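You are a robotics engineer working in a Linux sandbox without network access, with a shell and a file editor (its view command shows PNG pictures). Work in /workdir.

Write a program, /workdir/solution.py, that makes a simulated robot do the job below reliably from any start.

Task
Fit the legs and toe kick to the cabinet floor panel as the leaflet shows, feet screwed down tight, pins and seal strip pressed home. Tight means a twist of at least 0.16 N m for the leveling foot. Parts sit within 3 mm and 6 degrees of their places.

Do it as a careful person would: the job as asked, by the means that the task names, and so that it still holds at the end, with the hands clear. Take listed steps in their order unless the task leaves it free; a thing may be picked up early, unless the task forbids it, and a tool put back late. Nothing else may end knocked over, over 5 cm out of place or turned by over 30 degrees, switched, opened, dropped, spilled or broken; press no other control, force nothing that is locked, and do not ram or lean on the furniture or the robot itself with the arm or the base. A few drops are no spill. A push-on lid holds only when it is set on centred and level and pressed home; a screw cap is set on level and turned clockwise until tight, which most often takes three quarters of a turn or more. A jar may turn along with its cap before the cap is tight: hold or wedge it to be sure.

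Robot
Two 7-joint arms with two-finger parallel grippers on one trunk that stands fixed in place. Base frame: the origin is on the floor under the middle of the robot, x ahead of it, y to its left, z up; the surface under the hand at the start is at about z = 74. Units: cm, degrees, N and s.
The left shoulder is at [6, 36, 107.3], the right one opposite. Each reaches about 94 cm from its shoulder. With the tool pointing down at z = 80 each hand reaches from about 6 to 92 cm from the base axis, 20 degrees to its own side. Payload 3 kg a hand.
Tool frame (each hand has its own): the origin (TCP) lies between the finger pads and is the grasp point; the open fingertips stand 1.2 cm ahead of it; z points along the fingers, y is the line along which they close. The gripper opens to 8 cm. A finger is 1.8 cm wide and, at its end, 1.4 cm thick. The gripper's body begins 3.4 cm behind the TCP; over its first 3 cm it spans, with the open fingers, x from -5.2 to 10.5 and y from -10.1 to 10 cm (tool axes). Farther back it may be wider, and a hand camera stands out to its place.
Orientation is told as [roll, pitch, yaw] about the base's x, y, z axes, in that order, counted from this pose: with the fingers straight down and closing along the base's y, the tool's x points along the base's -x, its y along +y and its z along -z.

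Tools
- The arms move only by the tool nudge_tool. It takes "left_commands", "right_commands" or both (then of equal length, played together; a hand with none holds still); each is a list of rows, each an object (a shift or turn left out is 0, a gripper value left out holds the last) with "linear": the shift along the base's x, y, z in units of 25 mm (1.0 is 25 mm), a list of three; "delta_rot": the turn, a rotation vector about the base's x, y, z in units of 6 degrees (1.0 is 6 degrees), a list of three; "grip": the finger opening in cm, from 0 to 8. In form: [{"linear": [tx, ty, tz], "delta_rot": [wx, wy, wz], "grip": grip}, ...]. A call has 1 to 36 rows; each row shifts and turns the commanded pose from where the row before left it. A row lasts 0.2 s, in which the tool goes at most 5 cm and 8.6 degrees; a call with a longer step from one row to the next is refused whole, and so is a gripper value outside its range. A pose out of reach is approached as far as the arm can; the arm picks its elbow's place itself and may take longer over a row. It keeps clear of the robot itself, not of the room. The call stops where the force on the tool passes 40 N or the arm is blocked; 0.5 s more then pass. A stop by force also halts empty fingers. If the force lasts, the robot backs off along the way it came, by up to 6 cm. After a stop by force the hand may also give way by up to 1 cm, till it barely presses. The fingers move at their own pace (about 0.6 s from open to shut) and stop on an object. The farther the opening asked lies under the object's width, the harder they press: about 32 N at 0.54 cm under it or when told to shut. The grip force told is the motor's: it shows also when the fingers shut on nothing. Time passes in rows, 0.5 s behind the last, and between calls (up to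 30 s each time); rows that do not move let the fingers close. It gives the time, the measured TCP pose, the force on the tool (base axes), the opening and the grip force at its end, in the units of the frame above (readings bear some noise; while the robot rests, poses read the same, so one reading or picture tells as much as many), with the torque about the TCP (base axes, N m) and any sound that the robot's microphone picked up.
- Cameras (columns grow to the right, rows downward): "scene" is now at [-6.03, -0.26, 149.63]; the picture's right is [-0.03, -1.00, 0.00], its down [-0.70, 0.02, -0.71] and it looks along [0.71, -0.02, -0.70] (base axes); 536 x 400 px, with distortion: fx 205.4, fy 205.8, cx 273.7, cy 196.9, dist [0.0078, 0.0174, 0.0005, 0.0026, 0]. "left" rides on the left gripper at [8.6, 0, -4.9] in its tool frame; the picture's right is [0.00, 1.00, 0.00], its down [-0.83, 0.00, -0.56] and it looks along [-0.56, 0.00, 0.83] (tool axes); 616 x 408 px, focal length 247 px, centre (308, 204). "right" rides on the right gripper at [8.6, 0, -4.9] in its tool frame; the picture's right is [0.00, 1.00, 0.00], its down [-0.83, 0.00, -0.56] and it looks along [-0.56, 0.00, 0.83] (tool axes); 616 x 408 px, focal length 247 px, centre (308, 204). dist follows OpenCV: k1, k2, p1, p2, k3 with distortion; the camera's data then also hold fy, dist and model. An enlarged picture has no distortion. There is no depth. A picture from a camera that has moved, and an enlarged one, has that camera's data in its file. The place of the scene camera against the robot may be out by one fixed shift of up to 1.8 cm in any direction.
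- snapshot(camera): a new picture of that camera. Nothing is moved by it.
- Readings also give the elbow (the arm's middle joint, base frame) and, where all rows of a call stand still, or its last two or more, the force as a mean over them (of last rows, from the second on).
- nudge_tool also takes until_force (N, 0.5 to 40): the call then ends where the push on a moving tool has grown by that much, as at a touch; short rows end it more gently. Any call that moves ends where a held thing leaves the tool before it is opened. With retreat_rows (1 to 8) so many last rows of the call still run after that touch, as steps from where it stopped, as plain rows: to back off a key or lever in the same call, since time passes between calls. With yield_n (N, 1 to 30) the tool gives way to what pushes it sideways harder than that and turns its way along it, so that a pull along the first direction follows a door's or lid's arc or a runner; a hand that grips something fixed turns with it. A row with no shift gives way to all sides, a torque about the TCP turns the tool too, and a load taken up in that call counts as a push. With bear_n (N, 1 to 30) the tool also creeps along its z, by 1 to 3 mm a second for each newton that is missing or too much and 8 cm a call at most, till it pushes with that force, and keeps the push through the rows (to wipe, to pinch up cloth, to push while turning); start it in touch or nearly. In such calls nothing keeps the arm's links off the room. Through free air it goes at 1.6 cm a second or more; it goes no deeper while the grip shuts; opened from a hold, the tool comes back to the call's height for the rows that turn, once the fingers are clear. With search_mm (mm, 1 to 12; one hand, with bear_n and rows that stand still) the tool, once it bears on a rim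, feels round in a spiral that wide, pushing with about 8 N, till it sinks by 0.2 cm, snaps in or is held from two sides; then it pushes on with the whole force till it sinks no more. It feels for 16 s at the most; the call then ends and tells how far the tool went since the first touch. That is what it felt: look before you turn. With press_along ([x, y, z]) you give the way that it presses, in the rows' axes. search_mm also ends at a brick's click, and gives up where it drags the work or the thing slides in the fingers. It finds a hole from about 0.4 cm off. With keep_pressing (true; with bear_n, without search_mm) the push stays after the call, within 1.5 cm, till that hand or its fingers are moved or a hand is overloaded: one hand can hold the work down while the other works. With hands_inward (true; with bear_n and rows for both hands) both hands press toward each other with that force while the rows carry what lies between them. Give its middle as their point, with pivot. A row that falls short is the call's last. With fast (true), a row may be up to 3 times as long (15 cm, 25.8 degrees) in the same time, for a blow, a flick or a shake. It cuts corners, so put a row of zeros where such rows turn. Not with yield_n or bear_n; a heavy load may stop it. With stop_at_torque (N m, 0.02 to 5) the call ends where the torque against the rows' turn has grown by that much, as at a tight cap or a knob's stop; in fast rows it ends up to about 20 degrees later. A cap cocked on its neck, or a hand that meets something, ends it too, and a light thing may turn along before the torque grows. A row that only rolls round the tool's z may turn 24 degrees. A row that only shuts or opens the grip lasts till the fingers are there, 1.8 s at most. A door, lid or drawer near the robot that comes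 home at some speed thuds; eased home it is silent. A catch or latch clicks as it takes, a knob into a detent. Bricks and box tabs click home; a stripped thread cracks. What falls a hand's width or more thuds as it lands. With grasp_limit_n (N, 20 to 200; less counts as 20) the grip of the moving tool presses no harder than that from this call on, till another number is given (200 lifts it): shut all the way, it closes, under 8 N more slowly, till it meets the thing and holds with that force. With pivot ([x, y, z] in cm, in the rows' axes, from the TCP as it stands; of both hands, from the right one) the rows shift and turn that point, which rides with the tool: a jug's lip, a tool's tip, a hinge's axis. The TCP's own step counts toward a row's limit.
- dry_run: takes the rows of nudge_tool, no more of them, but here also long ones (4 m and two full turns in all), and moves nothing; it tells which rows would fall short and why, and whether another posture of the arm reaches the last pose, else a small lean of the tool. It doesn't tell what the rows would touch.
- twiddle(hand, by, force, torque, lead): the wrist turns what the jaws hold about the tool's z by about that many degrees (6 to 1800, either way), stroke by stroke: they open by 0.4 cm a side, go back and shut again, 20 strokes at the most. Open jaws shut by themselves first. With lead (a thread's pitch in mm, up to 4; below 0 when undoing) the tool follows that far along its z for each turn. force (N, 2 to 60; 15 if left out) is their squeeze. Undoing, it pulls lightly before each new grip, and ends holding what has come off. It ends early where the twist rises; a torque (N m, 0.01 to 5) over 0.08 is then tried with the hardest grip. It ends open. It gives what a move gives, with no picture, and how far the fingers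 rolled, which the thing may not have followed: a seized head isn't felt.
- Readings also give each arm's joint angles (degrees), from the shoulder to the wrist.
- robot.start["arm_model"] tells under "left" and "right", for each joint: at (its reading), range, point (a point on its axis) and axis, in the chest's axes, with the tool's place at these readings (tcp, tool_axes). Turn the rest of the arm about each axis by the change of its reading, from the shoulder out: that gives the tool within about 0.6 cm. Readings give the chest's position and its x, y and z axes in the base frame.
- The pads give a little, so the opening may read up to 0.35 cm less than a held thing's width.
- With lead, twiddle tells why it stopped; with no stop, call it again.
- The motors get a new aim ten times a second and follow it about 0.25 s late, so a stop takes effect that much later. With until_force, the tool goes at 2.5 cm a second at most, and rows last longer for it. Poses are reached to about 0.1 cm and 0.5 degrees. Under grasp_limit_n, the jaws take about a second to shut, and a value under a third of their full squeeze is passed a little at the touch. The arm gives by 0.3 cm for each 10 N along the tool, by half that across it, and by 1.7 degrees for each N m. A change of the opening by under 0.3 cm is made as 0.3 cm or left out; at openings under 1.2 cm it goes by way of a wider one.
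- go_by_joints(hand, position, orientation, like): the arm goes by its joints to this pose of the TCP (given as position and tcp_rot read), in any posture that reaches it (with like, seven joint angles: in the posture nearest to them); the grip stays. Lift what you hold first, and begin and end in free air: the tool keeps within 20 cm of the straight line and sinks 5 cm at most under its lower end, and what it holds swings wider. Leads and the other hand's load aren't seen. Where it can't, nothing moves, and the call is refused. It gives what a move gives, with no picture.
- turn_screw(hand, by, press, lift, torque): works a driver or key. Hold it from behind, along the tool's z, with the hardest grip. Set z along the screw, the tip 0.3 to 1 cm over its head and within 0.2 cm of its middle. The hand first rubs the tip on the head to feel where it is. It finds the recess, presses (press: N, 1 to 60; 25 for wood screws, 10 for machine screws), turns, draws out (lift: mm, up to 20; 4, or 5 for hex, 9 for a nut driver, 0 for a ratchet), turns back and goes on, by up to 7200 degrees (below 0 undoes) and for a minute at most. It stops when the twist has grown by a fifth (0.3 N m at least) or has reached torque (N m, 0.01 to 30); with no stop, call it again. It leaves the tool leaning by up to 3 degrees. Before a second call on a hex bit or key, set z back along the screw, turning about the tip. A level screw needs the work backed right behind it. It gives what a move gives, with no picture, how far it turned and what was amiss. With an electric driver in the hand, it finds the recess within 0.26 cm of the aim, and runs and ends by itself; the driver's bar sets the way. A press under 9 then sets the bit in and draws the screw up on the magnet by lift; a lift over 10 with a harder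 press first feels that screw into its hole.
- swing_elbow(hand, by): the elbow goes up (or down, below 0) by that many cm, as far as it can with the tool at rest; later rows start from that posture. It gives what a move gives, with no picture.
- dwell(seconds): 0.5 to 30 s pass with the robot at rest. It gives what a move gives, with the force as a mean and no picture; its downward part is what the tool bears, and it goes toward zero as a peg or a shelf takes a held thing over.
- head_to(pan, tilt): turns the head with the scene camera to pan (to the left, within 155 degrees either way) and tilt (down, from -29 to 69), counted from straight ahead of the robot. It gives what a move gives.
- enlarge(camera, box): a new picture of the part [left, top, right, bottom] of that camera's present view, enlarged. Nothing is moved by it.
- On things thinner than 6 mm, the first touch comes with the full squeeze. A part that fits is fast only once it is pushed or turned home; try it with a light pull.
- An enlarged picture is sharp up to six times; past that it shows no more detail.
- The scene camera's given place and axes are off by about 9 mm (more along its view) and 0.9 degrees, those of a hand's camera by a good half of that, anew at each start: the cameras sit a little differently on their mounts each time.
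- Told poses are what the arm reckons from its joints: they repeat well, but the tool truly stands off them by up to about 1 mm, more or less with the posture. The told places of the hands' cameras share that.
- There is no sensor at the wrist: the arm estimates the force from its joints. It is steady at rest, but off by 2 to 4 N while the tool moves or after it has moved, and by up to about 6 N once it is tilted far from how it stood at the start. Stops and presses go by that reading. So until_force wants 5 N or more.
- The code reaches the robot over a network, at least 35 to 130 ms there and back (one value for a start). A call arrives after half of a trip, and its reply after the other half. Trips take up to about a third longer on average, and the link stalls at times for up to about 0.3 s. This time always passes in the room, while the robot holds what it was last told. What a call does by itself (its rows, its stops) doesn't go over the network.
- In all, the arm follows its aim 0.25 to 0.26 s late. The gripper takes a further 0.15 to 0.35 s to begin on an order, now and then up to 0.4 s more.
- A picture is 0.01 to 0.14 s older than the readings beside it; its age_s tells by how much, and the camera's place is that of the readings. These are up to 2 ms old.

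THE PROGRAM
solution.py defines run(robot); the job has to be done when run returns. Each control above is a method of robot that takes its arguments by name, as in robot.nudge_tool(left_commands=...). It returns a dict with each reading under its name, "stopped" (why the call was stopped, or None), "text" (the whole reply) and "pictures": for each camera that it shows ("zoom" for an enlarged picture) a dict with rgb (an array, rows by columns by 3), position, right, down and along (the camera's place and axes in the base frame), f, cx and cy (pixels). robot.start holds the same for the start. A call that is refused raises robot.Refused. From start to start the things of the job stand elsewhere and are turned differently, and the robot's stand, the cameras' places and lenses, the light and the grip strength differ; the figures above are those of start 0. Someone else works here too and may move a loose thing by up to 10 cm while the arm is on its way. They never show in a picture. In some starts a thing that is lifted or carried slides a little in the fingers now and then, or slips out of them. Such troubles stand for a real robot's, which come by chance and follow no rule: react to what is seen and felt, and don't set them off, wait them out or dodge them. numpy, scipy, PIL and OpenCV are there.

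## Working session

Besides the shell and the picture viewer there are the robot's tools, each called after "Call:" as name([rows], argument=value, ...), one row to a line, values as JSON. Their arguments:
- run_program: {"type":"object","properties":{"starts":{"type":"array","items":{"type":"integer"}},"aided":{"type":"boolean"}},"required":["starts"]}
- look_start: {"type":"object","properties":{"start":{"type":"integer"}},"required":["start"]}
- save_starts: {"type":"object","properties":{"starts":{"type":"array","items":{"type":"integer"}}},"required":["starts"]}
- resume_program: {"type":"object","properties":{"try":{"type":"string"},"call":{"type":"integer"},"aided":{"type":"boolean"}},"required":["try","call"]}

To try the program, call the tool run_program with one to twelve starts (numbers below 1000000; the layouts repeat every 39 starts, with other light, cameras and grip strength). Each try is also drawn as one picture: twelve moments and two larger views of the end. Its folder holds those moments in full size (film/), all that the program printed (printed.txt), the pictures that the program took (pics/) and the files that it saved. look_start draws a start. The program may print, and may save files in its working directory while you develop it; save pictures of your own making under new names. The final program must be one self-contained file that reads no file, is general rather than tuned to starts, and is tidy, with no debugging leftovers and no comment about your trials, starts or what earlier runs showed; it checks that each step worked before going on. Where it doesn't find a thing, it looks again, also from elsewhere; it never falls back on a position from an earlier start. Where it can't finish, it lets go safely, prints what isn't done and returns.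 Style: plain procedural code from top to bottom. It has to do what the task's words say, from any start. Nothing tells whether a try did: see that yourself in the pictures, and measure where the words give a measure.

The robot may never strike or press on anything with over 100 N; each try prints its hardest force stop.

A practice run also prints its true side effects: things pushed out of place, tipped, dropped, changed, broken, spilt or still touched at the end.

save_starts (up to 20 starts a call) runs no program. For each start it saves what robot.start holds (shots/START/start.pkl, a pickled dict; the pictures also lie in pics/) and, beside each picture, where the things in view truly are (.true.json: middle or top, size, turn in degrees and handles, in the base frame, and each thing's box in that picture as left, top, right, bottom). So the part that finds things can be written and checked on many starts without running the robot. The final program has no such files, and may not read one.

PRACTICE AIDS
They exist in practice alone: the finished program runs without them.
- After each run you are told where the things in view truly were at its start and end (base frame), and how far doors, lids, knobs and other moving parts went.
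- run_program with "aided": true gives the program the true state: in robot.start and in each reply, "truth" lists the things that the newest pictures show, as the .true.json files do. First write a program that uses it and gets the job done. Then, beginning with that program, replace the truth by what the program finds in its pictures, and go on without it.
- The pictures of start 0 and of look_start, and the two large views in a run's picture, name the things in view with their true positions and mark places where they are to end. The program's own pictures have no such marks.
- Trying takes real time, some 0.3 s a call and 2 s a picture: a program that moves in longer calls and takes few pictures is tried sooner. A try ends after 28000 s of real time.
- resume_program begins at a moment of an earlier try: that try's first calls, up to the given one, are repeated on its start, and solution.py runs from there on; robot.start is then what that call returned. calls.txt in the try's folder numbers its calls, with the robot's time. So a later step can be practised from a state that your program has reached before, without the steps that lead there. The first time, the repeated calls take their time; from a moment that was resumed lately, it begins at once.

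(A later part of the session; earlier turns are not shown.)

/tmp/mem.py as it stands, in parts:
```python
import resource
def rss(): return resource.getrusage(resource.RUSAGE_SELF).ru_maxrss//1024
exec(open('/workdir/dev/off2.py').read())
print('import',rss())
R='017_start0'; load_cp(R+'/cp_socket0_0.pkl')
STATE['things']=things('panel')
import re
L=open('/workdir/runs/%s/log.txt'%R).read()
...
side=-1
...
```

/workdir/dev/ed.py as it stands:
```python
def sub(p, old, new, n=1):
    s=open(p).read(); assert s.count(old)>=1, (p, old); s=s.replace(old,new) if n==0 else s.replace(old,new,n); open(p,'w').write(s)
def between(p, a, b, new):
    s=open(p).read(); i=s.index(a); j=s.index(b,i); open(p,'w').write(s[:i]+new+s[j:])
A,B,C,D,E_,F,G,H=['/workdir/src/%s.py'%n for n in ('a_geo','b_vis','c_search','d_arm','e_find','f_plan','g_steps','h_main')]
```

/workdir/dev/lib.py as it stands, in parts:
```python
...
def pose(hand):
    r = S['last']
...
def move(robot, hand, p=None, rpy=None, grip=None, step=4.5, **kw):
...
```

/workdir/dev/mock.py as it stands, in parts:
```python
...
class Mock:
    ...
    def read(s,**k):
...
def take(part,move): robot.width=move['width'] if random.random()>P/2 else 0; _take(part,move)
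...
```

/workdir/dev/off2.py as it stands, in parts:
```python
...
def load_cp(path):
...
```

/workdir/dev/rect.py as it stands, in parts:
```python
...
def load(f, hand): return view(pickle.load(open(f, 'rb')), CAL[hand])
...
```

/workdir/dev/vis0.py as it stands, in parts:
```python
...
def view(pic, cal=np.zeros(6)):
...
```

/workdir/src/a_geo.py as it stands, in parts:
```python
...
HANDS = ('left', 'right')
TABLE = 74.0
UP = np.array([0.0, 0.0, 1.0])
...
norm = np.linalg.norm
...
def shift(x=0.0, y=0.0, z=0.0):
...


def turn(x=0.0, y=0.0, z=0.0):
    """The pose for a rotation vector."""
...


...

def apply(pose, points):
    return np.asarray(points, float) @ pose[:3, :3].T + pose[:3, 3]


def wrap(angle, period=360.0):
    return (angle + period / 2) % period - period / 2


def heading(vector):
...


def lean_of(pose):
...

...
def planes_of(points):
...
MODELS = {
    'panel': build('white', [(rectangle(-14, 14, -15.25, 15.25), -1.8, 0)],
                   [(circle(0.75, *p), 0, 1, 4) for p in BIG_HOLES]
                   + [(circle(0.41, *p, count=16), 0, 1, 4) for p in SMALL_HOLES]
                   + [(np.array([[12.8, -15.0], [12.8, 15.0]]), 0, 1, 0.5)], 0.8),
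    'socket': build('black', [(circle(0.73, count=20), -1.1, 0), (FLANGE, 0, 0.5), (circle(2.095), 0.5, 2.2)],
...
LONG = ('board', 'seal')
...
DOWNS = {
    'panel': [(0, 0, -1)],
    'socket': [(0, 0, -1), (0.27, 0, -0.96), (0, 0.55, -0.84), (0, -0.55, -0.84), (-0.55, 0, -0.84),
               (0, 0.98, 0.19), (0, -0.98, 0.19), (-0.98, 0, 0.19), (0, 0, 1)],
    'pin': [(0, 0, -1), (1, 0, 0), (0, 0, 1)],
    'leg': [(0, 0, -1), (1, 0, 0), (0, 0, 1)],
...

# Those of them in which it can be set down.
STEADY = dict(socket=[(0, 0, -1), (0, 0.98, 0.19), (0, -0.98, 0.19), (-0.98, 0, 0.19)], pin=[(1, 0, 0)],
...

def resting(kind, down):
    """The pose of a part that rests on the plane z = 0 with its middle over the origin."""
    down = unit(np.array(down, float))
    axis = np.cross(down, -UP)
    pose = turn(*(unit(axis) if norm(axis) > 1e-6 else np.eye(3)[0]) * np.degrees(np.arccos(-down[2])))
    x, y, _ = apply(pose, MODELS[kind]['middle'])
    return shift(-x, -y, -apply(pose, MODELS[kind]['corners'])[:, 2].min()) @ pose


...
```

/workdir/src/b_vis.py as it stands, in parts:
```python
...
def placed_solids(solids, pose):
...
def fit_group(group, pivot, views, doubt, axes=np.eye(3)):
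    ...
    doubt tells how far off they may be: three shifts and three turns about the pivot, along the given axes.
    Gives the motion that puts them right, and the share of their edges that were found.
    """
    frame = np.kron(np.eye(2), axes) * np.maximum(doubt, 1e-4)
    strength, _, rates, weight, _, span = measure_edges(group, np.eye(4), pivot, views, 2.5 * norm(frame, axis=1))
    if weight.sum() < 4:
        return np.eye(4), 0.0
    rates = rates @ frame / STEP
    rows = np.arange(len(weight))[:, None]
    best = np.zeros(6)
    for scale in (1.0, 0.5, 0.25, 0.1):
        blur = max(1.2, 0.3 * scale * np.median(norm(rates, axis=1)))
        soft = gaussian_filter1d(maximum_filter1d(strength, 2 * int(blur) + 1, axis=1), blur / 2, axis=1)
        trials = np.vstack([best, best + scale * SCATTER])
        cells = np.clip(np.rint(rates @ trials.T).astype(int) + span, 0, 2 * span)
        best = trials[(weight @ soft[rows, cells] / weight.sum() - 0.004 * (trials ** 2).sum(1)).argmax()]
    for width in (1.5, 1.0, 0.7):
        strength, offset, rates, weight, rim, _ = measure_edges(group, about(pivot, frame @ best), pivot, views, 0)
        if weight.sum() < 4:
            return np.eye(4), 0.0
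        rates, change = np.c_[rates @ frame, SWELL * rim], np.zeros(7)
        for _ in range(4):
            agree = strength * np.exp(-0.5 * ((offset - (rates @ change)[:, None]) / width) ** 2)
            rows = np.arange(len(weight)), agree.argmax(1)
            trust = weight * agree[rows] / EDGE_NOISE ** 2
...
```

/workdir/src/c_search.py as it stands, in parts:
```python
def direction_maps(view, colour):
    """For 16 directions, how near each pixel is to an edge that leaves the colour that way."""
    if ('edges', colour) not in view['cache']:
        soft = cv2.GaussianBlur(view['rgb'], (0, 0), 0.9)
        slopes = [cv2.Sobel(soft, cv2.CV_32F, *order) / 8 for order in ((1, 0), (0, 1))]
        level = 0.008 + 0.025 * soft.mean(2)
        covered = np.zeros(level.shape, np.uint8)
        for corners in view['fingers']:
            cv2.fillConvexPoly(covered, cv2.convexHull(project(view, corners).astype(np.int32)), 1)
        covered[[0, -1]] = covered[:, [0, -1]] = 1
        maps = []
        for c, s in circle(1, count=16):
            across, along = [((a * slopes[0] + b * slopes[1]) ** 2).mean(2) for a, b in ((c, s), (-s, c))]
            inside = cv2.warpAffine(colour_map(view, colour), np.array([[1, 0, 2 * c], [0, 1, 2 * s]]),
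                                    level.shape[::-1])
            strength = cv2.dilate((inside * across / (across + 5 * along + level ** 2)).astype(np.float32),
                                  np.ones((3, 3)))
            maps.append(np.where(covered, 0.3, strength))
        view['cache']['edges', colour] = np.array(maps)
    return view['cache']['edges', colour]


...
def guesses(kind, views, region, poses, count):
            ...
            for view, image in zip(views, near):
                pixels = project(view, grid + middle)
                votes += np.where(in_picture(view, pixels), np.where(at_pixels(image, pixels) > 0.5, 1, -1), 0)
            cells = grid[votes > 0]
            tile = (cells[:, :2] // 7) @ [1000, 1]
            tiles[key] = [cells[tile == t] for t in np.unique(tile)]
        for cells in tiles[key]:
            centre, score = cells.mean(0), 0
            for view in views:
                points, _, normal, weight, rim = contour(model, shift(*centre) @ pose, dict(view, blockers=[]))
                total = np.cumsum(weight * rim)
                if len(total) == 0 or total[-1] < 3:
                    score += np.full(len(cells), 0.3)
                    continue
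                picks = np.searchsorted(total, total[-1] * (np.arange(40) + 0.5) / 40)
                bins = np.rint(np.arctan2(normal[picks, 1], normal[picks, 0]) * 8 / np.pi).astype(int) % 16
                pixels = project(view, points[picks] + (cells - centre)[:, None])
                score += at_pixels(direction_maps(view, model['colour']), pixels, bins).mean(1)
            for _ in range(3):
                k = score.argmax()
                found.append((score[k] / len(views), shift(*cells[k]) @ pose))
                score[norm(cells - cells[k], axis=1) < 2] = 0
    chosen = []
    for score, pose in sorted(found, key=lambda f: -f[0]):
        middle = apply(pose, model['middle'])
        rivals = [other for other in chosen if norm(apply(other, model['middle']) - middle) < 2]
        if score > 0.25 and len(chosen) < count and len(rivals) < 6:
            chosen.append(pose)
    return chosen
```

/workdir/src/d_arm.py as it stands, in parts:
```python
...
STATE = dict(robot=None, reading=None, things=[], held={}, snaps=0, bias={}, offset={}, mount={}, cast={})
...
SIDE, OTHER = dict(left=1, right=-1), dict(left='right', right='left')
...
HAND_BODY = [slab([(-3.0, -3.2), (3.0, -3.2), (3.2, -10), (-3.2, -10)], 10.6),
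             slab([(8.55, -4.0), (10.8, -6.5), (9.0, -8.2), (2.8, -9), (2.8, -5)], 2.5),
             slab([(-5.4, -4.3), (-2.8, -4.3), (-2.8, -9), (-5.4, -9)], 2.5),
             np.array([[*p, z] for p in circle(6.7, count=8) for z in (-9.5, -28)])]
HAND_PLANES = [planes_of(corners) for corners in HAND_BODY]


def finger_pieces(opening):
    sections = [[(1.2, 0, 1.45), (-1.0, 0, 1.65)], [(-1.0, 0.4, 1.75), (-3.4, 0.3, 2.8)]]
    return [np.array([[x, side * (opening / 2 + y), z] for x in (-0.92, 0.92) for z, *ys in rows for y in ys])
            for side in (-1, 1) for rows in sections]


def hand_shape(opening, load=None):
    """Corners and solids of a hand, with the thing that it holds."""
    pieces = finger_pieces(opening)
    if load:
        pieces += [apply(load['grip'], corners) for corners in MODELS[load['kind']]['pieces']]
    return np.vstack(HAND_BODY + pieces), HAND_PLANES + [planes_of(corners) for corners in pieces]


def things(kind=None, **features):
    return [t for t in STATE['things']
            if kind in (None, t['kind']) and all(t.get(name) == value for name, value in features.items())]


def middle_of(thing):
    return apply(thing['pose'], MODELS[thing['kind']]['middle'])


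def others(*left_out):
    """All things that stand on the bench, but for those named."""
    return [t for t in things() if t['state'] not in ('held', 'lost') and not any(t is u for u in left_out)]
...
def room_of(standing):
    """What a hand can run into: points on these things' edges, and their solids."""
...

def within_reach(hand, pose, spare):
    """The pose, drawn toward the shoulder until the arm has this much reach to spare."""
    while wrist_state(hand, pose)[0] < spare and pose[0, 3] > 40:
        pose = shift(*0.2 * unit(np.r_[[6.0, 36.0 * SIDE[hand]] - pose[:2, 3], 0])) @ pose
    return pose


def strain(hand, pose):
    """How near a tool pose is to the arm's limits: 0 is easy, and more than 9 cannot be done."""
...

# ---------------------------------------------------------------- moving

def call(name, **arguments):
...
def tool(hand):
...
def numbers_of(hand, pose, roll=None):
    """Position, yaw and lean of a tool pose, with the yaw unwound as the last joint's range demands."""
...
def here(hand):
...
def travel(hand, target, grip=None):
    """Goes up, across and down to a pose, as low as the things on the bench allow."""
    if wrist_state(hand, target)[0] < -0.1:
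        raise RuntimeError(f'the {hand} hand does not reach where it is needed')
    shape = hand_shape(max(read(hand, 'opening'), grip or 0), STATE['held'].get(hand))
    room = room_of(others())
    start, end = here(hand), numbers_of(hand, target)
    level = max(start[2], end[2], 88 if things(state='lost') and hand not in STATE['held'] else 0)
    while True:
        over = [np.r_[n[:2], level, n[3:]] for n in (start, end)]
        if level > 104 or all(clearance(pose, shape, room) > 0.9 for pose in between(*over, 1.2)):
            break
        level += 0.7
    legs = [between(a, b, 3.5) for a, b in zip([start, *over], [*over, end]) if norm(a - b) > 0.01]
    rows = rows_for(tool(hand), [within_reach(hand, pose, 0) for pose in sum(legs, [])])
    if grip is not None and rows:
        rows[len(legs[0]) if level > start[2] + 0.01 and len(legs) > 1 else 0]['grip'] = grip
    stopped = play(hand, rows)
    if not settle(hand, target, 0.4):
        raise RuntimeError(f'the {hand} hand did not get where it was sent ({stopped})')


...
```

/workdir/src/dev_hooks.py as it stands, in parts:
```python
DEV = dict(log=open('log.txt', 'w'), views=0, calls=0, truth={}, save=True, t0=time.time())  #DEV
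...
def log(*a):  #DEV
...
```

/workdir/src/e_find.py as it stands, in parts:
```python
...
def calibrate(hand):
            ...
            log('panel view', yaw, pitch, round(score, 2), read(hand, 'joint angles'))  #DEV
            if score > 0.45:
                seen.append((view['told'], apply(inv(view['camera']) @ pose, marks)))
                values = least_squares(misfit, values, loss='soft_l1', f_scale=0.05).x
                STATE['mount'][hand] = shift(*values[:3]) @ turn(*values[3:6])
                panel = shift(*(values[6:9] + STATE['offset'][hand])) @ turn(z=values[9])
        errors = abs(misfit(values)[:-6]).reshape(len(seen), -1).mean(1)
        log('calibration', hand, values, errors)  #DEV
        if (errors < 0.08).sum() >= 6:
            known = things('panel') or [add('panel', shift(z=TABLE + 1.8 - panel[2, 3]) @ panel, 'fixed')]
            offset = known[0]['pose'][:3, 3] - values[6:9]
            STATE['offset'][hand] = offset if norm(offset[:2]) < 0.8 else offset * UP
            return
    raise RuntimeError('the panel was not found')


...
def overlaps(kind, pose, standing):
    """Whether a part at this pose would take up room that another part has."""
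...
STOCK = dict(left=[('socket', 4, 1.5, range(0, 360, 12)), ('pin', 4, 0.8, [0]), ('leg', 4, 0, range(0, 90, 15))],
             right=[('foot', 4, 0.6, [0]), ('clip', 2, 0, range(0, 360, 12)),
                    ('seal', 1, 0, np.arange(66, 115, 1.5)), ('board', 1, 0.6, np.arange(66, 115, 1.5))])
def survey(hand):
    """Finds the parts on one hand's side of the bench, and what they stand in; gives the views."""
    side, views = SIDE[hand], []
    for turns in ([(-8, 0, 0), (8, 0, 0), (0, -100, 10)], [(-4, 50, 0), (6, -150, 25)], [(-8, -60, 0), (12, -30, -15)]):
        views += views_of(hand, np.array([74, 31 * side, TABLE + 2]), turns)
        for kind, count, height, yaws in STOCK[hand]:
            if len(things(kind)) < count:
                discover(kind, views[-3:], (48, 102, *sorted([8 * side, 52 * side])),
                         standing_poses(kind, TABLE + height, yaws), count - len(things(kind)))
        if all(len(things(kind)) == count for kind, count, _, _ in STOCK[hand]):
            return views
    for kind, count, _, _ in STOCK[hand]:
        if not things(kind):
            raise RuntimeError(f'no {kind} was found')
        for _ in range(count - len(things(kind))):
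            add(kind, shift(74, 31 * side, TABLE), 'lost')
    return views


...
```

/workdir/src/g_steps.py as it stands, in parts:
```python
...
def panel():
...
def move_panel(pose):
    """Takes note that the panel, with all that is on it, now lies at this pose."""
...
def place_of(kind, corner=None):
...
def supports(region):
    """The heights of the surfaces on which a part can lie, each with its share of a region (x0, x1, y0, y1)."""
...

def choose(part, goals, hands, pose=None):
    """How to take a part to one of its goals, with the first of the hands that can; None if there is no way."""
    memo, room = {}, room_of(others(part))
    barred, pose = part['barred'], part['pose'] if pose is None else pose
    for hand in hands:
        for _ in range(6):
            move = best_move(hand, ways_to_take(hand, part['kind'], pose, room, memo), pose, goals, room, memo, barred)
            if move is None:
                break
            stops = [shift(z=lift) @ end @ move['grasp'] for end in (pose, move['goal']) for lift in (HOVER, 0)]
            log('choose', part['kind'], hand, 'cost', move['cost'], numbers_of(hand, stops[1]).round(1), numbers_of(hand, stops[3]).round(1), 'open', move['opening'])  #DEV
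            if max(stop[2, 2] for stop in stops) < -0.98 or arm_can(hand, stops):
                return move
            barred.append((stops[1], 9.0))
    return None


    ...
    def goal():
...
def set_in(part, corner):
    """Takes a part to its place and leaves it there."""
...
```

```bash
cd /workdir && cat > /tmp/e.py <<'E'
exec(open('/workdir/dev/ed.py').read())
sub(B,"""        cells = np.clip(np.rint(rates @ trials.T).astype(int) + span, 0, 2 * span)
        best = trials[(weight @ soft[rows, cells] / weight.sum() - 0.004 * (trials ** 2).sum(1)).argmax()]
""","""        found = [soft.take(np.clip(batch @ rates.T + span + 0.5, 0, 2 * span).astype(int) + starts) @ weight
                 for batch in np.array_split(trials, 20)]
        best = trials[(np.concatenate(found) / weight.sum() - 0.004 * (trials ** 2).sum(1)).argmax()]
""")
sub(B,"    rows = np.arange(len(weight))[:, None]\n","    starts = np.arange(len(weight)) * (2 * span + 1)\n")
sub(C,"""how near each pixel is to an edge that leaves the colour that way.\"\"\"
    if ('edges', colour) not in view['cache']:""","""how near each pixel is to an edge that leaves the colour that way, from 0 to 255.\"\"\"
    if view['cache'].get('edge colour') != colour:""")
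sub(C,"""            maps.append(np.where(covered, 0.3, strength))
        view['cache']['edges', colour] = np.array(maps)
    return view['cache']['edges', colour]""","""            maps.append((255 * np.where(covered, 0.3, strength)).astype(np.uint8))
        view['cache'].update({'edge colour': colour, 'edges': np.array(maps)})
    return view['cache']['edges']""")
sub(C,"pixels, bins).mean(1)","pixels, bins).mean(1) / 255")
sub(C,"""            chosen.append(pose)
    return chosen""","""            chosen.append(pose)
    return chosen""")
sub(E_,"""        if all(len(things(kind)) == count for kind, count, _, _ in STOCK[hand]):
            return views""","""        for view in views:
            view['cache'].clear()
        if all(len(things(kind)) == count for kind, count, _, _ in STOCK[hand]):
            return views""")
E
python3 /tmp/e.py; python3 /tmp/mem.py | grep -v discover
```

```text
import 96
[('3', '1', 'right'), ('5', '2', 'right'), ('7', '3', 'right'), ('9', '4', 'right'), ('11', '5', 'right'), ('13', '6', 'right'), ('15', '7', 'right'), ('17', '8', 'right'), ('19', '9', 'right'), ('21', '10', 'right'), ('23', '11', 'right'), ('26', '12', 'left'), ('28', '13', 'left'), ('30', '14', 'left'), ('32', '15', 'left'), ('34', '16', 'left'), ('36', '17', 'left'), ('38', '18', 'left'), ('40', '19', 'left'), ('42', '20', 'left'), ('44', '21', 'left'), ('46', '22', 'left'), ('48', '23', 'left'), ('54', '24', 'left'), ('61', '25', 'left'), ('63', '26', 'left')]
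0.8275728042680323 149 1.8092358112335205
foot 185 3.5011556148529053
clip 192 4.3003809452056885
seal 196 6.2841572761535645
board 199 9.631695032119751
socket 228 11.047020435333252
pin 236 1.64166259765625
leg 236 6.6565468311309814
[0 0] leaflet [('[90.97  1.82 74.1 ] yaw -2.7 lean 90.0', np.float64(0.66)), ('[91.01  1.67 74.25] yaw -2.8 lean 90.0', np.float64(0.56))]
263 3.575347900390625
```

```bash
cd /workdir && sed -i 's/(errors < 0.08).sum() >= 6/(errors < 0.13).sum() >= 6/' src/e_find.py && cat > dev/cover.py <<'E'
# coverage of recovery planning: python3 dev/cover.py KIND N [seed]
exec(open('/workdir/dev/off2.py').read())
import random, collections
kind=sys.argv[1]; N=int(sys.argv[2]); seed=int(sys.argv[3]) if len(sys.argv)>3 else 0
only=[int(x) for x in sys.argv[4].split(',')] if len(sys.argv)>4 else None
DEV['log']=open('/tmp/cover_%s.log'%kind,'w'); arm_can=lambda *a:True
CPS=dict(socket=['socket1_0','socket3_0'],pin=['pin0_0','pin3_0'],leg=['leg3_0','leg1_0','leg0_0'],clip=['clip2_0','clip3_0'],foot=['foot2_0','foot1_0','foot0_0'],board=['boardNone_0'],seal=['sealNone_0'])
def take(part,move): part['move']=move; TR.append('%s %.1f t%.0f>%.0f'%(move['hand'][0],move['cost'],180-lean_of(part['pose']@move['grasp']),180-lean_of(move['goal']@move['grasp'])))
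def set_down(hand,goal): P['pose']=goal; TR[-1]+=' lean %.0f'%lean_of(goal)
class Done(Exception): pass
def insert(*a): raise Done
stats=collections.defaultdict(list)
for i in range(N):
    rng=random.Random(1000*seed+i)
    cp=rng.choice(CPS[kind]); load_cp('017_start%d/cp_%s.pkl'%(rng.choice((0,13)),cp)); STATE['held']={}
    for h in HANDS: STATE['bias'][h]=np.zeros(3)
    corner=None if kind in LONG else int(cp[len(kind)])
    P=things(kind,state='loose')[0]; a=middle_of(P)[:2]; b=place_of(kind,corner)[:2,3]
    di=i%len(DOWNS[kind]) if only is None else only[i%len(only)]; down=DOWNS[kind][di]
    room=room_of(others(P))
    for _ in range(2000):
        xy=a+rng.random()*(b-a)+[rng.gauss(0,3),rng.gauss(0,3)]
        lv=max(l for l,r in supports((xy[0]-1,xy[0]+1,xy[1]-1,xy[1]+1)))
        p=shift(*xy,lv+0.01)@turn(z=rng.uniform(0,360))@resting(kind,down)
        pts=apply(p,MODELS[kind]['skin'])
        if xy[0]>53 and min((pl[:,:3]@pts.T+pl[:,3:]).max(0).min() for _,_,so in room[1] for pl in so)>-0.02 and not overlaps(kind,p,others(P)): break
    else: continue
    P['pose']=p; TR=[]; t=time.time(); res='loop'
    for k in range(6):
        try: set_in(P,corner)
        except Done: res=k; break
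        except RuntimeError as e: res='FAIL'; break
    stats[di].append(res)
    if res in('FAIL','loop') or os.environ.get('V'): print(i,cp,down,xy.round(1),lv,'yaw %.0f'%heading(p[:3,0]),res,TR,'%.0fs'%(time.time()-t),flush=True)
    stats['t'].append(round(time.time()-t))
for d,r in stats.items(): print(kind,DOWNS[kind][d] if d!='t' else 't',r)
E
(timeout 550 python3 dev/cover.py socket 36 > /tmp/c1.txt 2>&1 &) ; timeout 270 python3 dev/cover.py pin 24; timeout 270 python3 dev/cover.py leg 24; cat /tmp/c1.txt
```

```text
2 socket1_0 (0, 0.55, -0.84) [60.2 28.4] 76.6 yaw -119 loop ['l 0.5 t0>0 lean 33', 'l 0.5 t0>0 lean 33', 'l 0.5 t0>0 lean 33', 'l 0.5 t0>0 lean 33', 'l 0.5 t0>0 lean 33', 'l 0.5 t0>0 lean 33'] 53s
3 socket1_0 (0, -0.55, -0.84) [54.9 15.9] 74.0 yaw 24 loop ['l 0.5 t0>0 lean 33', 'l 0.5 t0>0 lean 33', 'l 0.5 t0>0 lean 33', 'l 0.5 t0>0 lean 33', 'l 0.5 t0>0 lean 33', 'l 0.5 t0>0 lean 33'] 55s
5 socket3_0 (0, 0.98, 0.19) [73.5 -3.1] 75.77311434788754 yaw -28 FAIL [] 1s
6 socket1_0 (0, -0.98, 0.19) [60.5  1.3] 75.71731661983215 yaw -149 FAIL [] 1s
7 socket3_0 (-0.98, 0, 0.19) [67.6 20.6] 76.6 yaw -159 loop ['l 3.8 t34>34 lean 101', 'l 3.8 t34>34 lean 101', 'l 3.8 t34>34 lean 101', 'l 3.8 t34>34 lean 101', 'l 3.8 t34>34 lean 101', 'l 3.8 t34>34 lean 101'] 115s
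8 socket1_0 (0, 0, 1) [62.6 -5.3] 75.71731661983215 yaw 31 loop ['l 3.4 t24>55 lean 101', 'l 3.9 t34>34 lean 101', 'l 3.9 t34>34 lean 101', 'l 3.9 t34>34 lean 101', 'l 3.9 t34>34 lean 101', 'l 3.9 t34>34 lean 101'] 140s
11 socket3_0 (0, 0.55, -0.84) [59.6 29.2] 76.6 yaw -132 loop ['l 0.5 t0>0 lean 33', 'l 0.5 t0>0 lean 33', 'l 0.5 t0>0 lean 33', 'l 0.5 t0>0 lean 33', 'l 0.5 t0>0 lean 33', 'l 0.5 t0>0 lean 33'] 48s
12 socket3_0 (0, -0.55, -0.84) [67.4  3.9] 75.77311434788754 yaw 4 loop ['l 0.5 t0>0 lean 33', 'l 0.5 t0>0 lean 33', 'l 0.5 t0>0 lean 33', 'l 0.5 t0>0 lean 33', 'l 0.5 t0>0 lean 33', 'l 0.5 t0>0 lean 33'] 47s
14 socket1_0 (0, 0.98, 0.19) [57.9 28.2] 76.6 yaw -123 FAIL [] 1s
15 socket1_0 (0, -0.98, 0.19) [65.  12.4] 75.77815875846788 yaw 86 FAIL [] 1s
```

```bash
cd /workdir && cp -r src /tmp/src_017 && mkdir -p dev/old && cp -r src dev/old/src_017 && grep -n "clearance\|room_of\|hand_shape\|strain(\|hindrance\|supports(" src/[c-h]*.py | grep -v "^src/f_plan" | cut -c1-170; grep -h 'choose' runs/017_start13/log.txt | cut -c1-170
```

```text
src/d_arm.py:29:def hand_shape(opening, load=None):
src/d_arm.py:56:def room_of(standing):
src/d_arm.py:62:def clearance(pose, shape, room):
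src/d_arm.py:90:def strain(hand, pose):
src/d_arm.py:208:    shape = hand_shape(max(read(hand, 'opening'), grip or 0), STATE['held'].get(hand))
src/d_arm.py:209:    room = room_of(others())
src/d_arm.py:214:        if level > 104 or all(clearance(pose, shape, room) > 0.9 for pose in between(*over, 1.2)):
src/d_arm.py:273:    view['blockers'] += placed_solids(hand_shape(read(OTHER[hand], 'opening'))[1], tool(OTHER[hand]))
src/g_steps.py:118:def supports(region):
src/g_steps.py:138:    for level, share in supports(region):
src/g_steps.py:178:    memo, room = {}, room_of(others(part))
src/g_steps.py:268:    part, memo, room = STATE['held'][hand], {}, room_of(others())
src/g_steps.py:271:    _, goal = min(places, key=lambda p: p[0] + hindrance(hand, holding_at(hand, p[1]), part['width'] + 0.8, room, memo)
src/g_steps.py:420:    memo, room = {}, room_of(others())
src/g_steps.py:421:    ways = [(hindrance(hand, shift(z=0.4) @ pose, opening, room, memo) + 2 * rank
[46 101] choose socket left cost 0.025 [  57.8   26.8   78.6 -101.1    0.    -0.     0. ] [  59.8   12.    77.8 -106.1    0.    -0.     0. ] open 5.55
[60 157] choose socket left cost 0.467 [57.  38.3 78.6 63.7  0.  -0.   0. ] [  59.4  -10.4   77.7 -121.3    0.    -0.     0. ] open 5.55
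[86 226] choose socket left cost 0.02 [ 65.7  27.4  78.6 -56.3   0.   -0.    0. ] [ 70.2  11.   77.8 -61.    0.   -0.    0. ] open 5.55
[101 252] choose socket left cost 0.799 [65.  38.8 78.6 78.8  0.  -0.   0. ] [  69.8  -11.4   77.8 -106.     0.    -0.     0. ] open 5.55
[115 284] choose pin left cost 0.537 [ 73.   23.8  78.  -15.    0.   -0.    0. ] [ 53.1   7.6  78.1 -90.8   0.   -0.    0. ] open 2.9
[134 322] choose pin left cost 0.366 [ 72.6  29.3  78.  -45.2   0.   -0.    0. ] [ 52.9  -7.6  78.1 -90.9   0.   -0.    0. ] open 2.9
[157 365] choose pin left cost 0.398 [ 72.3  34.8  78.  -61.3   0.   -0.    0. ] [ 70.2   7.4  78.1 -91.2   0.   -0.    0. ] open 2.9
[178 403] choose pin left cost 0.365 [ 71.9  40.3  78.  -45.4   0.   -0.    0. ] [ 69.9  -7.9  78.1 -91.1   0.   -0.    0. ] open 2.9
[199 442] choose leg left cost 0.252 [ 82.7  21.5  80.2 -65.3   0.   -0.    0. ] [ 69.8 -11.4  82.5 -61.2   0.   -0.    0. ] open 4.6
[213 469] choose leg left cost 0.008 [ 80.3  30.1  80.2 -25.7   0.   -0.    0. ] [ 70.3  10.9  82.4 -46.2   0.   -0.    0. ] open 4.6
[227 495] choose leg left cost 0.569 [ 87.2  34.5  80.2 -22.6  -4.6 -11.1   0. ] [  52.9  -11.1   82.4 -106.1  -11.5    3.3    0. ] open 4.6
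[242 524] choose leg left cost 0.61 [ 88.7  41.6  80.2  -1.5  -0.3 -12.    0. ] [ 53.3  11.2  82.4 -31.1  -6.2 -10.3   0. ] open 4.6
[258 570] choose clip right cost 0.518 [ 77.6 -39.6  75.7  -2.3   0.   -0.    0. ] [70.1 10.9 80.4 -0.6  0.  -0.   0. ] open 5.7
[273 605] choose clip right cost 1.37 [ 86.9 -34.1  75.7 -31.7  -6.3 -10.2   0. ] [ 70.  -11.6  80.9 -30.4  -6.1 -10.4   0. ] open 5.7
[288 635] choose foot right cost 0.095 [ 58.7 -33.8  78.1 -58.    0.   -0.    0. ] [ 70.1  10.8  84.9 -30.7   0.   -0.    0. ] open 6.15
[303 753] choose foot right cost 0.017 [ 58.3 -42.   78.1 -62.7   0.   -0.    0. ] [ 69.9 -11.6  84.9 -30.6   0.   -0.    0. ] open 6.15
[318 870] choose foot right cost 0.007 [ 67.1 -34.2  78.1 -57.1   0.   -0.    0. ] [ 53.   11.   85.  -15.7   0.   -0.    0. ] open 6.15
[333 997] choose foot right cost 0.015 [ 66.8 -42.3  78.1  13.2   0.   -0.    0. ] [ 53.  -11.4  85.   44.5   0.   -0.    0. ] open 6.15
[354 1137] choose board right cost 0.358 [ 70.  -20.8  82.  181.3   0.   -0.    0. ] [74.2 -0.5 83.2 89.3  0.  -0.   0. ] open 3.0
[376 1187] choose seal right cost 1.1 [ 67.8 -26.5  76.   -2.    0.   -0.    0. ] [74.3 -3.5 85.1 89.2  0.  -0.   0. ] open 3.5
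```

```bash
cd /workdir && cat > /tmp/e.py <<'E'
exec(open('/workdir/dev/ed.py').read())
# ---- batched apply
sub(A,"""def apply(pose, points):
    return np.asarray(points, float) @ pose[:3, :3].T + pose[:3, 3]
""","""def apply(pose, points):
    return np.asarray(points, float) @ pose[:3, :3].T + pose[:3, 3]


def apply_each(poses, points):
    return points @ poses[..., :3, :3].swapaxes(-1, -2) + poses[..., None, :3, 3]
""")
between(A,"# Those of them in which it can be set down.","def resting(","\n")
sub(A,"}\n\n\n\ndef resting(","}\n\n\ndef resting(") if "}\n\n\n\ndef resting(" in open(A).read() else None
# ---- hand and room
between(D,"HAND_PLANES = ","def things(",'''

def finger_pieces(opening):
    sections = [[(1.2, 0, 1.45), (-1.0, 0, 1.65)], [(-1.0, 0.4, 1.75), (-3.4, 0.3, 2.8)]]
    return [np.array([[x, side * (opening / 2 + y), z] for x in (-0.92, 0.92) for z, *ys in rows for y in ys])
            for side in (-1, 1) for rows in sections]


def surface_of(corners, spacing):
    """Points spread over those faces of a convex piece of the hand that are not turned to the arm."""
    hull = ConvexHull(corners)
    shares = sorted(((i, j, 24 - i - j) for i in range(25) for j in range(25 - i)), key=np.count_nonzero)
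    points = np.einsum('sk,tkd->std', shares, corners[hull.simplices[hull.equations[:, 2] > -0.8]]).reshape(-1, 3) / 24
    return points[np.unique((points / spacing).round(), axis=0, return_index=True)[1]]


BODY_POINTS = np.vstack([surface_of(corners, spacing) for corners, spacing in zip(HAND_BODY, (1.0, 1.0, 1.0, 2.5))])
FINGER_POINTS = np.vstack([surface_of(corners, 0.45) for corners in finger_pieces(1.0)])


def finger_points(opening):
    return FINGER_POINTS + np.multiply.outer((opening - 1) / 2, np.sign(FINGER_POINTS) * [0, 1, 0])


''')
between(D,"def room_of(","def within_reach(",'''# The map of the bench: the size of a cell, the place of the first, their number, and safety margins in cells.
CELL, FIRST_CELL, CELLS, MARGINS = 0.15, np.array([35.0, -66.0]), (600, 880), (1, 3, 6, 9)


def cells_of(points):
    return tuple(((points[..., k] - FIRST_CELL[k]) / CELL + 0.5).astype(int).clip(0, CELLS[k] - 1) for k in (0, 1))


def room_of(standing, margins=MARGINS):
    """Maps of how high the bench and these things on it stand, with the things widened by each margin."""
    heights = np.full(CELLS, TABLE, np.float32)
    for thing in standing:
        model = MODELS[thing['kind']]
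        for corners, planes in zip(model['pieces'], placed_solids(model['solids'], thing['pose'])):
            box = tuple(slice(cells.min(), cells.max() + 1) for cells in cells_of(apply(thing['pose'], corners)))
            points, upper = FIRST_CELL + CELL * np.moveaxis(np.mgrid[box], 0, -1), planes[:, 2] > -1e-6
            z = -(points @ planes[:, :2].T + planes[:, 3]) / np.where(abs(planes[:, 2]) < 1e-6, 1e-6, planes[:, 2])
            top = z[..., upper].min(-1)
            heights[box] = np.maximum(heights[box], np.where(top > z[..., ~upper].max(-1), top, 0))
    return np.array([cv2.dilate(heights, cv2.getStructuringElement(cv2.MORPH_ELLIPSE, (2 * k + 1, 2 * k + 1)))
                     for k in margins])


def clearance(poses, points, maps):
    """For each map and pose, how far the points could still sink."""
    points = apply_each(poses, points)
    return (points[..., 2] - maps[(..., *cells_of(points))]).min(-1)


def hand_clearance(poses, opening, room):
    """The same for a hand, whose body keeps a wider margin than its fingers."""
    return np.minimum(clearance(poses, finger_points(opening), room[:-1]), clearance(poses, BODY_POINTS, room[1:]))


def wrist_state(hand, poses):
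    """For a tool pose, or many: how much reach is to spare, and the angle of the last joint."""
    x, y, z = np.einsum('...ij,...i->j...', poses[..., :3, :3], [6.0, 36.0 * SIDE[hand], 107.3] - poses[..., :3, 3])
    return 71.9 - np.hypot(np.hypot(x, y) - 8.8, z + 20.7), wrap(SIDE[hand] * heading([x, y]) + 45) - 45


''')
between(D,"def strain(","# ---------------------------------------------------------------- moving",'''def strain(hand, poses):
    """How near tool poses are to the arm's limits: 0 is easy, and more than 9 cannot be done."""
    reach, roll = wrist_state(hand, poses)
    return (99 * ((reach < 0.15) | (roll < -195) | (roll > 108) | (poses[..., 2, 2] > -0.55))
            + 0.6 * np.maximum(0, 1 - reach / 1.5) + np.maximum(0, abs(roll + 45) - 125) / 40)


''')
between(D,"    shape = hand_shape(max(","    legs = [",'''    start, end, load = here(hand), numbers_of(hand, target), STATE['held'].get(hand)
    level = max(start[2], end[2], 88 if things(state='lost') and not load else 0)
    across = np.array(between(*(np.r_[n[:2], level, n[3:]] for n in (start, end)), 0.8))
    room = room_of(others(), MARGINS[2:])
    gap = hand_clearance(across, max(read(hand, 'opening'), grip or 0), room).min()
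    if load:
        gap = min(gap, clearance(across @ load['grip'], MODELS[load['kind']]['skin'], room[0]).min())
    level = max(level, min(level + 0.9 - gap, 104))
    over = [np.r_[n[:2], level, n[3:]] for n in (start, end)]
''')
sub(D,"""    view['blockers'] += placed_solids(hand_shape(read(OTHER[hand], 'opening'))[1], tool(OTHER[hand]))
""","""    view['blockers'] += [planes_of(apply(tool(OTHER[hand]), corners))
                         for corners in HAND_BODY + finger_pieces(read(OTHER[hand], 'opening'))]
""")
E
python3 /tmp/e.py && cat > src/f_plan.py <<'E'


# ---------------------------------------------------------------- choosing a grasp

def directions(*angles):
    return [turn(z=angle)[:3, 0] for angle in angles]


ANY, ENDS = directions(*range(0, 360, 15)), [UP, -UP]
RING = [direction for direction in ANY if abs(direction[1]) > 0.8]

# Where a part may be held: a point in it, its width there, the directions in which the fingers may close,
# and how far ahead of the tool's centre that point may lie. The best come first.
GRASPS = {
    'socket': [((0, 0, 1.6), 4.15, ANY, (0.4, 0.75, 0)), ((0, 0, 0.25), 4.76, directions(90, 270), (0, 0.5))],
    'pin': [((0, 0, 0.6), 1.5, ANY, (0.8, 0.95)), ((0, 0, 0.95), 1.5, ANY, (0.9, 0)),
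            ((0, 0, -0.3), 2.95, ENDS, (0.75, 0.95))],
    'leg': [((0, 0, 6.2), 3.2, ANY, (0, 0.6, 0.9)), ((0, 0, 4.6), 3.2, ANY, (0.2, 0.9)),
            ((0, 0, 2.9), 3.2, ANY, (0.2, 0.9)), ((0, 0, 0.9), 2.4, directions(0, 90, 180, 270), (0.4, 0.9)),
            ((0, 0, 3.6), 7.2, ENDS, (0.2, 0.7))],
    'clip': [((0, 0, 0.6), 4.3, RING, (0.85, 1.05, 0)), ((0.575, 0, 0.6), 5.45, directions(0, 180), (0.85, 1.05, 0))],
    'foot': [((0, 0, 0.7), 4.75, ANY, (0.75, 1.0, 0)), ((0, 0, -1.0), 2.0, ANY, (0.4, 0.9)),
             ((0, 0, -0.3), 3.4, ENDS, (0.4,))],
    'board': [((0, 0, 7.2), 1.6, directions(0, 180), (0.2, 0.6, 0.9))],
    'seal': [((0, y, 0.6), 2.1, directions(0, 180), (0.85, 1.1, 1.35)) for y in (0, 3, -3)],
}
PITCHES = np.array([turn(y=pitch) for pitch in range(0, 360, 5)])
HOVER = 4.5


def grasps_of(kind, pose):
    """All ways to hold a part that lies in this pose: their costs, tool poses in the part's frame, and widths."""
    up, found = pose[2, :3], []
    levelling = turn(z=wrap(heading(up), 15) if abs(up[2]) < 0.99 else 0)
    for rank, (centre, width, closings, depths) in enumerate(GRASPS[kind]):
        offsets = [(0.2 * k + 0.3 * abs(aside), shift(aside, 0, -depth))
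                   for k, depth in enumerate(depths) for aside in (0, 0.45, -0.45)]
        for closing in apply(levelling, closings) if len(closings) > 4 else closings:
            ahead = np.eye(3)[0] if closings is ENDS else -UP
            upright = shift(*centre)
            upright[:3, :3] = np.c_[np.cross(closing, ahead), closing, ahead]
            turned = upright @ PITCHES
            found += [(0.4 * rank + cost, grasp @ offset, width)
                      for grasp in turned[slant(pose @ turned) < 9] for cost, offset in offsets]
    return [np.array(column) for column in zip(*found)]


def slant(poses):
    """What it costs that the tool leans and that its fingers do not close level; more than 9 will not do."""
    side, ahead = abs(poses[..., 2, 1]), -poses[..., 2, 2]
    return np.degrees(np.arccos(ahead.clip(-1, 1))) / 50 + 2 * side + 99 * ((side > 0.36) | (ahead < 0.55))


def hindrance(hand, poses, opening, room):
    """What it costs to come down to tool poses with the fingers this far open; more than 9 cannot be done."""
    cost = np.maximum(strain(hand, poses), strain(hand, shift(z=HOVER) @ poses))
    cost += 99 * (clearance(poses, np.vstack(HAND_BODY), room[1]) < 0.1)
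    free = cost < 9
    cost[free] += [99, 0.4, 0.4] @ (hand_clearance(poses[free], (opening + 0 * cost)[free], room) < 0.1)
    return cost


def shuts_freely(kind, grasps, widths):
    """Whether the fingers can shut to these widths without meeting another portion of the part."""
    points = apply_each(grasps, finger_points(widths + 0.3))
    return np.all([(points @ planes[:, :3].T + planes[:, 3]).max(-1).min(-1) > 0.06
                   for planes in MODELS[kind]['solids']], 0)


def in_batches(costs, size, best):
    """Yields the indices of costs, the lowest first, for as long as they can still beat the best move."""
    order = np.argsort(costs)
    for first in range(0, len(order), size):
        batch = order[first:first + size]
        if costs[batch[0]] >= best['cost'] - 0.02:
            return
        yield batch[costs[batch] < best['cost']]


def best_move(hand, part, pose, goals, room, upright_view):
    """The cheapest grasp and goal (cost, pose) with which a part that lies in this pose can be taken and put there.

    With upright_view, the hand's camera has to look down on the goal.
    """
    kind, best = part['kind'], dict(cost=9.0)
    extras, ends = (np.array(column) for column in zip(*goals))
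    around = np.maximum(room, room_of([dict(kind=kind, pose=pose)], MARGINS[:1]))
    costs, grasps, widths = grasps_of(kind, pose)
    starts = pose @ grasps
    rolls = wrist_state(hand, starts)[1]
    costs += slant(starts) + abs(rolls - read(hand, 'joint angles')[6]) / 700
    for other, penalty in part['barred']:
        costs += penalty * (norm((starts - other) * [1, 1, 1, 0.15], axis=(1, 2)) < 0.35)
    attitudes = ends[np.unique(ends[:, 2, :3].round(2), axis=0, return_index=True)[1]]
    least = costs + strain(hand, starts) + np.min([slant(end @ grasps) for end in attitudes], 0)
    for batch in in_batches(least, 48, best):
        openings = np.minimum(widths[batch] + [[1.4], [0.8]], 8.0)
        ways = np.array([hindrance(hand, starts[batch], opening, around) for opening in openings]) + [[0], [0.5]]
        picks = costs[batch] + ways.min(0) + 99 * ~shuts_freely(kind, grasps[batch], widths[batch])
        tools = ends @ grasps[batch, None]
        totals = picks[:, None] + extras + slant(tools) + abs(wrist_state(hand, tools)[1] - rolls[batch, None]) / 500
        totals += 99 * (strain(hand, tools) > 9) + 3 * np.maximum(0, -tools[..., 2, 0] - 0.2)
        totals += 99 * (upright_view & (tools[..., 2, 0] < -0.36))
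        for pairs in in_batches(totals.ravel(), 64, best):
            rows, columns = np.unravel_index(pairs, totals.shape)
            full = totals[rows, columns] + hindrance(hand, tools[rows, columns], widths[batch[rows]] + 0.8, room)
            row, index = rows[full.argmin()], columns[full.argmin()]
            if full.min() < best['cost']:
                best.update(cost=full.min(), hand=hand, grasp=grasps[batch[row]], width=widths[batch[row]],
                            opening=openings[ways[:, row].argmin(), row], goal=ends[index], index=index)
    return best if 'hand' in best else None
E
cat > /tmp/e.py <<'E'
exec(open('/workdir/dev/ed.py').read())
between(G,"def choose(","def take(",'''def plan(part, pose, goals, hand, room):
    return best_move(hand, part, pose, goals, room, False)


def choose(part, goals, hands, upright_view=False):
    """How to take a part to one of its goals, with the first of the hands that can; None if there is no way."""
    room = room_of(others(part))
    for hand in hands:
        for _ in range(6):
            move = best_move(hand, part, part['pose'], goals, room, upright_view)
            if move is None:
                break
            stops = [shift(z=lift) @ end @ move['grasp'] for end in (part['pose'], move['goal']) for lift in (HOVER, 0)]
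            log('choose', part['kind'], hand, 'cost', move['cost'], numbers_of(hand, stops[1]).round(1), numbers_of(hand, stops[3]).round(1), 'open', move['opening'], 'at', move['grasp'][:3, 3].round(2))  #DEV
            if max(stop[2, 2] for stop in stops) < -0.98 or arm_can(hand, stops):
                return move
            part['barred'].append((stops[1], 9.0))
    return None


''')
sub(G,'''def plan(part, pose, goals, hand, room):
    return best_move(hand, part, pose, goals, room, False)


''','')
E
python3 /tmp/e.py; cat > dev/nominal.py <<'E'
exec(open('/workdir/dev/off2.py').read())
arm_can=lambda *a:True
class Done(Exception): pass
def take(*a): raise Done
def turn_over(*a): print('TURN OVER'); raise Done
run=sys.argv[1]
old=re.findall(r'CHECKPOINT (\w+)_0 call.*?\] (choose[^\n]*)',open('/workdir/runs/%s/log.txt'%run).read(),re.S)
for name,line in old:
    load_cp('%s/cp_%s_0.pkl'%(run,name)); kind=re.match('[a-z]+',name)[0]; corner=None if kind in LONG else int(name[-1])
    if name=='socket2': move_panel(shift(62.6,0,panel()['pose'][2,3]))
    part=min(things(kind, state='loose'),key=lambda t: t['pose'][0, 3] + 0.3 * abs(t['pose'][1, 3]) - 100 * t.get('strayed', 0))
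    if len(sys.argv)>2: print('  old',line[7:])
    t=time.time()
    try: set_in(part,corner)
    except Done: pass
    if time.time()-t>1: print('   %.1fs'%(time.time()-t))
E
python3 dev/nominal.py 017_start1 old | cut -c1-170
```

```text
  old socket left cost 0.028 [  59.6   24.1   78.6 -105.2    0.    -0.     0. ] [  67.    11.5   77.8 -105.2    0.    -0.     0. ] open 5.55
[0 0] choose socket left cost 0.023 [ 59.6  24.1  78.6 -15.2   0.   -0.    0. ] [ 67.   11.5  77.8 -15.2   0.   -0.    0. ] open 5.55 at [0. 0. 2.]
  old socket left cost 0.473 [59.6 35.6 78.6 59.8  0.  -0.   0. ] [  66.9  -10.9   77.8 -120.2    0.    -0.     0. ] open 5.55
[0 0] choose socket left cost 0.372 [59.6 35.6 78.6 59.8  0.  -0.   0. ] [  66.9  -10.9   77.8 -120.2    0.    -0.     0. ] open 5.55 at [0. 0. 2.]
  old socket left cost 0.023 [ 67.6  24.1  78.6 -60.3   0.   -0.    0. ] [ 70.2  11.1  77.8 -60.6   0.   -0.    0. ] open 5.55
[0 0] choose socket left cost 0.027 [ 67.6  24.1  78.6 -15.3   0.   -0.    0. ] [ 69.9  11.2  77.8 -15.    0.   -0.    0. ] open 5.55 at [0. 0. 2.]
  old socket left cost 0.811 [67.6 35.6 78.6 59.7  0.  -0.   0. ] [  70.   -11.3   77.8 -120.7    0.    -0.     0. ] open 5.55
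[0 0] choose socket left cost 0.765 [67.6 35.5 78.6 74.7  4.8 -1.3  0. ] [  70.   -11.3   77.8 -105.7   -4.8    1.4    0. ] open 5.55 at [ 0.03 -0.01  2.  ]
  old pin left cost 0.484 [  74.5   20.1   78.  -120.2    0.    -0.     0. ] [ 53.3   7.7  78.1 -90.9   0.   -0.    0. ] open 2.9
[0 0] choose pin left cost 0.253 [ 75.   19.9  78.  -15.2   0.   -0.    0. ] [ 53.3   7.2  78.1 -90.9   0.   -0.    0. ] open 2.9 at [ 0.43 -0.12  1.4 ]
  old pin left cost 0.366 [ 74.6  25.5  78.  -60.9   0.   -0.    0. ] [ 53.   -7.6  78.2 -91.1   0.   -0.    0. ] open 2.9
[0 0] choose pin left cost 0.259 [74.1 25.6 78.  -0.9  0.  -0.   0. ] [ 53.   -7.2  78.2 -91.1   0.   -0.    0. ] open 2.9 at [-0.45  0.    1.4 ]
  old pin left cost 0.456 [ 74.6  31.   78.  -89.2   0.   -0.    0. ] [ 70.2   7.3  78.2 -91.    0.   -0.    0. ] open 2.9
[0 0] choose pin left cost 0.285 [75.  31.  78.   0.8  0.  -0.   0. ] [ 70.2   6.8  78.2 -91.    0.   -0.    0. ] open 2.9 at [ 0.45 -0.    1.4 ]
  old pin left cost 0.376 [ 74.6  36.5  78.  -45.    0.   -0.    0. ] [ 70.   -8.1  78.1 -91.    0.   -0.    0. ] open 2.9
[0 0] choose pin left cost 0.222 [ 74.3  36.8  78.  -45.    0.   -0.    0. ] [ 70.   -7.6  78.1 -91.    0.   -0.    0. ] open 2.9 at [-0.32  0.32  1.4 ]
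  old leg left cost 0.311 [ 82.2  21.5  80.2 -67.5   0.   -0.    0. ] [  70.   -11.6   82.4 -105.9    0.    -0.     0. ] open 4.6
[0 0] choose leg left cost 0.231 [82.2 21.5 80.2 -7.5 -0.6 -5.   0. ] [ 70.  -11.6  82.4 -45.9  -3.6  -3.5   0. ] open 4.6 at [0.  0.  6.2]
  old leg left cost 0.007 [ 81.9  35.9  80.2 -68.1   0.   -0.    0. ] [ 70.3  10.8  82.4 -90.9   0.   -0.    0. ] open 4.6
[0 0] choose leg left cost 0.013 [81.9 35.9 80.2  6.9  0.  -0.   0. ] [ 70.3  10.8  82.4 -15.9   0.   -0.    0. ] open 4.6 at [0.  0.  6.2]
  old leg left cost 1.033 [ 89.9  29.9  80.2 -45.3 -17.1 -16.9   0. ] [ 53.  -11.4  82.5 -61.  -21.  -11.6   0. ] open 4.6
[0 0] choose leg left cost 1.013 [ 89.5  29.9  80.   -0.3  -0.1 -15.    0. ] [ 52.6 -11.2  82.3 -16.   -4.1 -14.4   0. ] open 4.6 at [-0.42  0.11  6.08]
  old leg left cost 1.376 [ 92.2  40.6  80.2   7.8   3.3 -23.8   0. ] [ 53.   10.9  82.5 -61.6 -21.1 -11.4   0. ] open 4.6
[0 0] choose leg left cost 1.539 [  92.2   40.6   80.2 -157.2   11.6  -27.6    0. ] [  53.    10.9   82.5 -136.6   20.6  -21.8    0. ] open 4.6 at [0.  0.  6.2]
```

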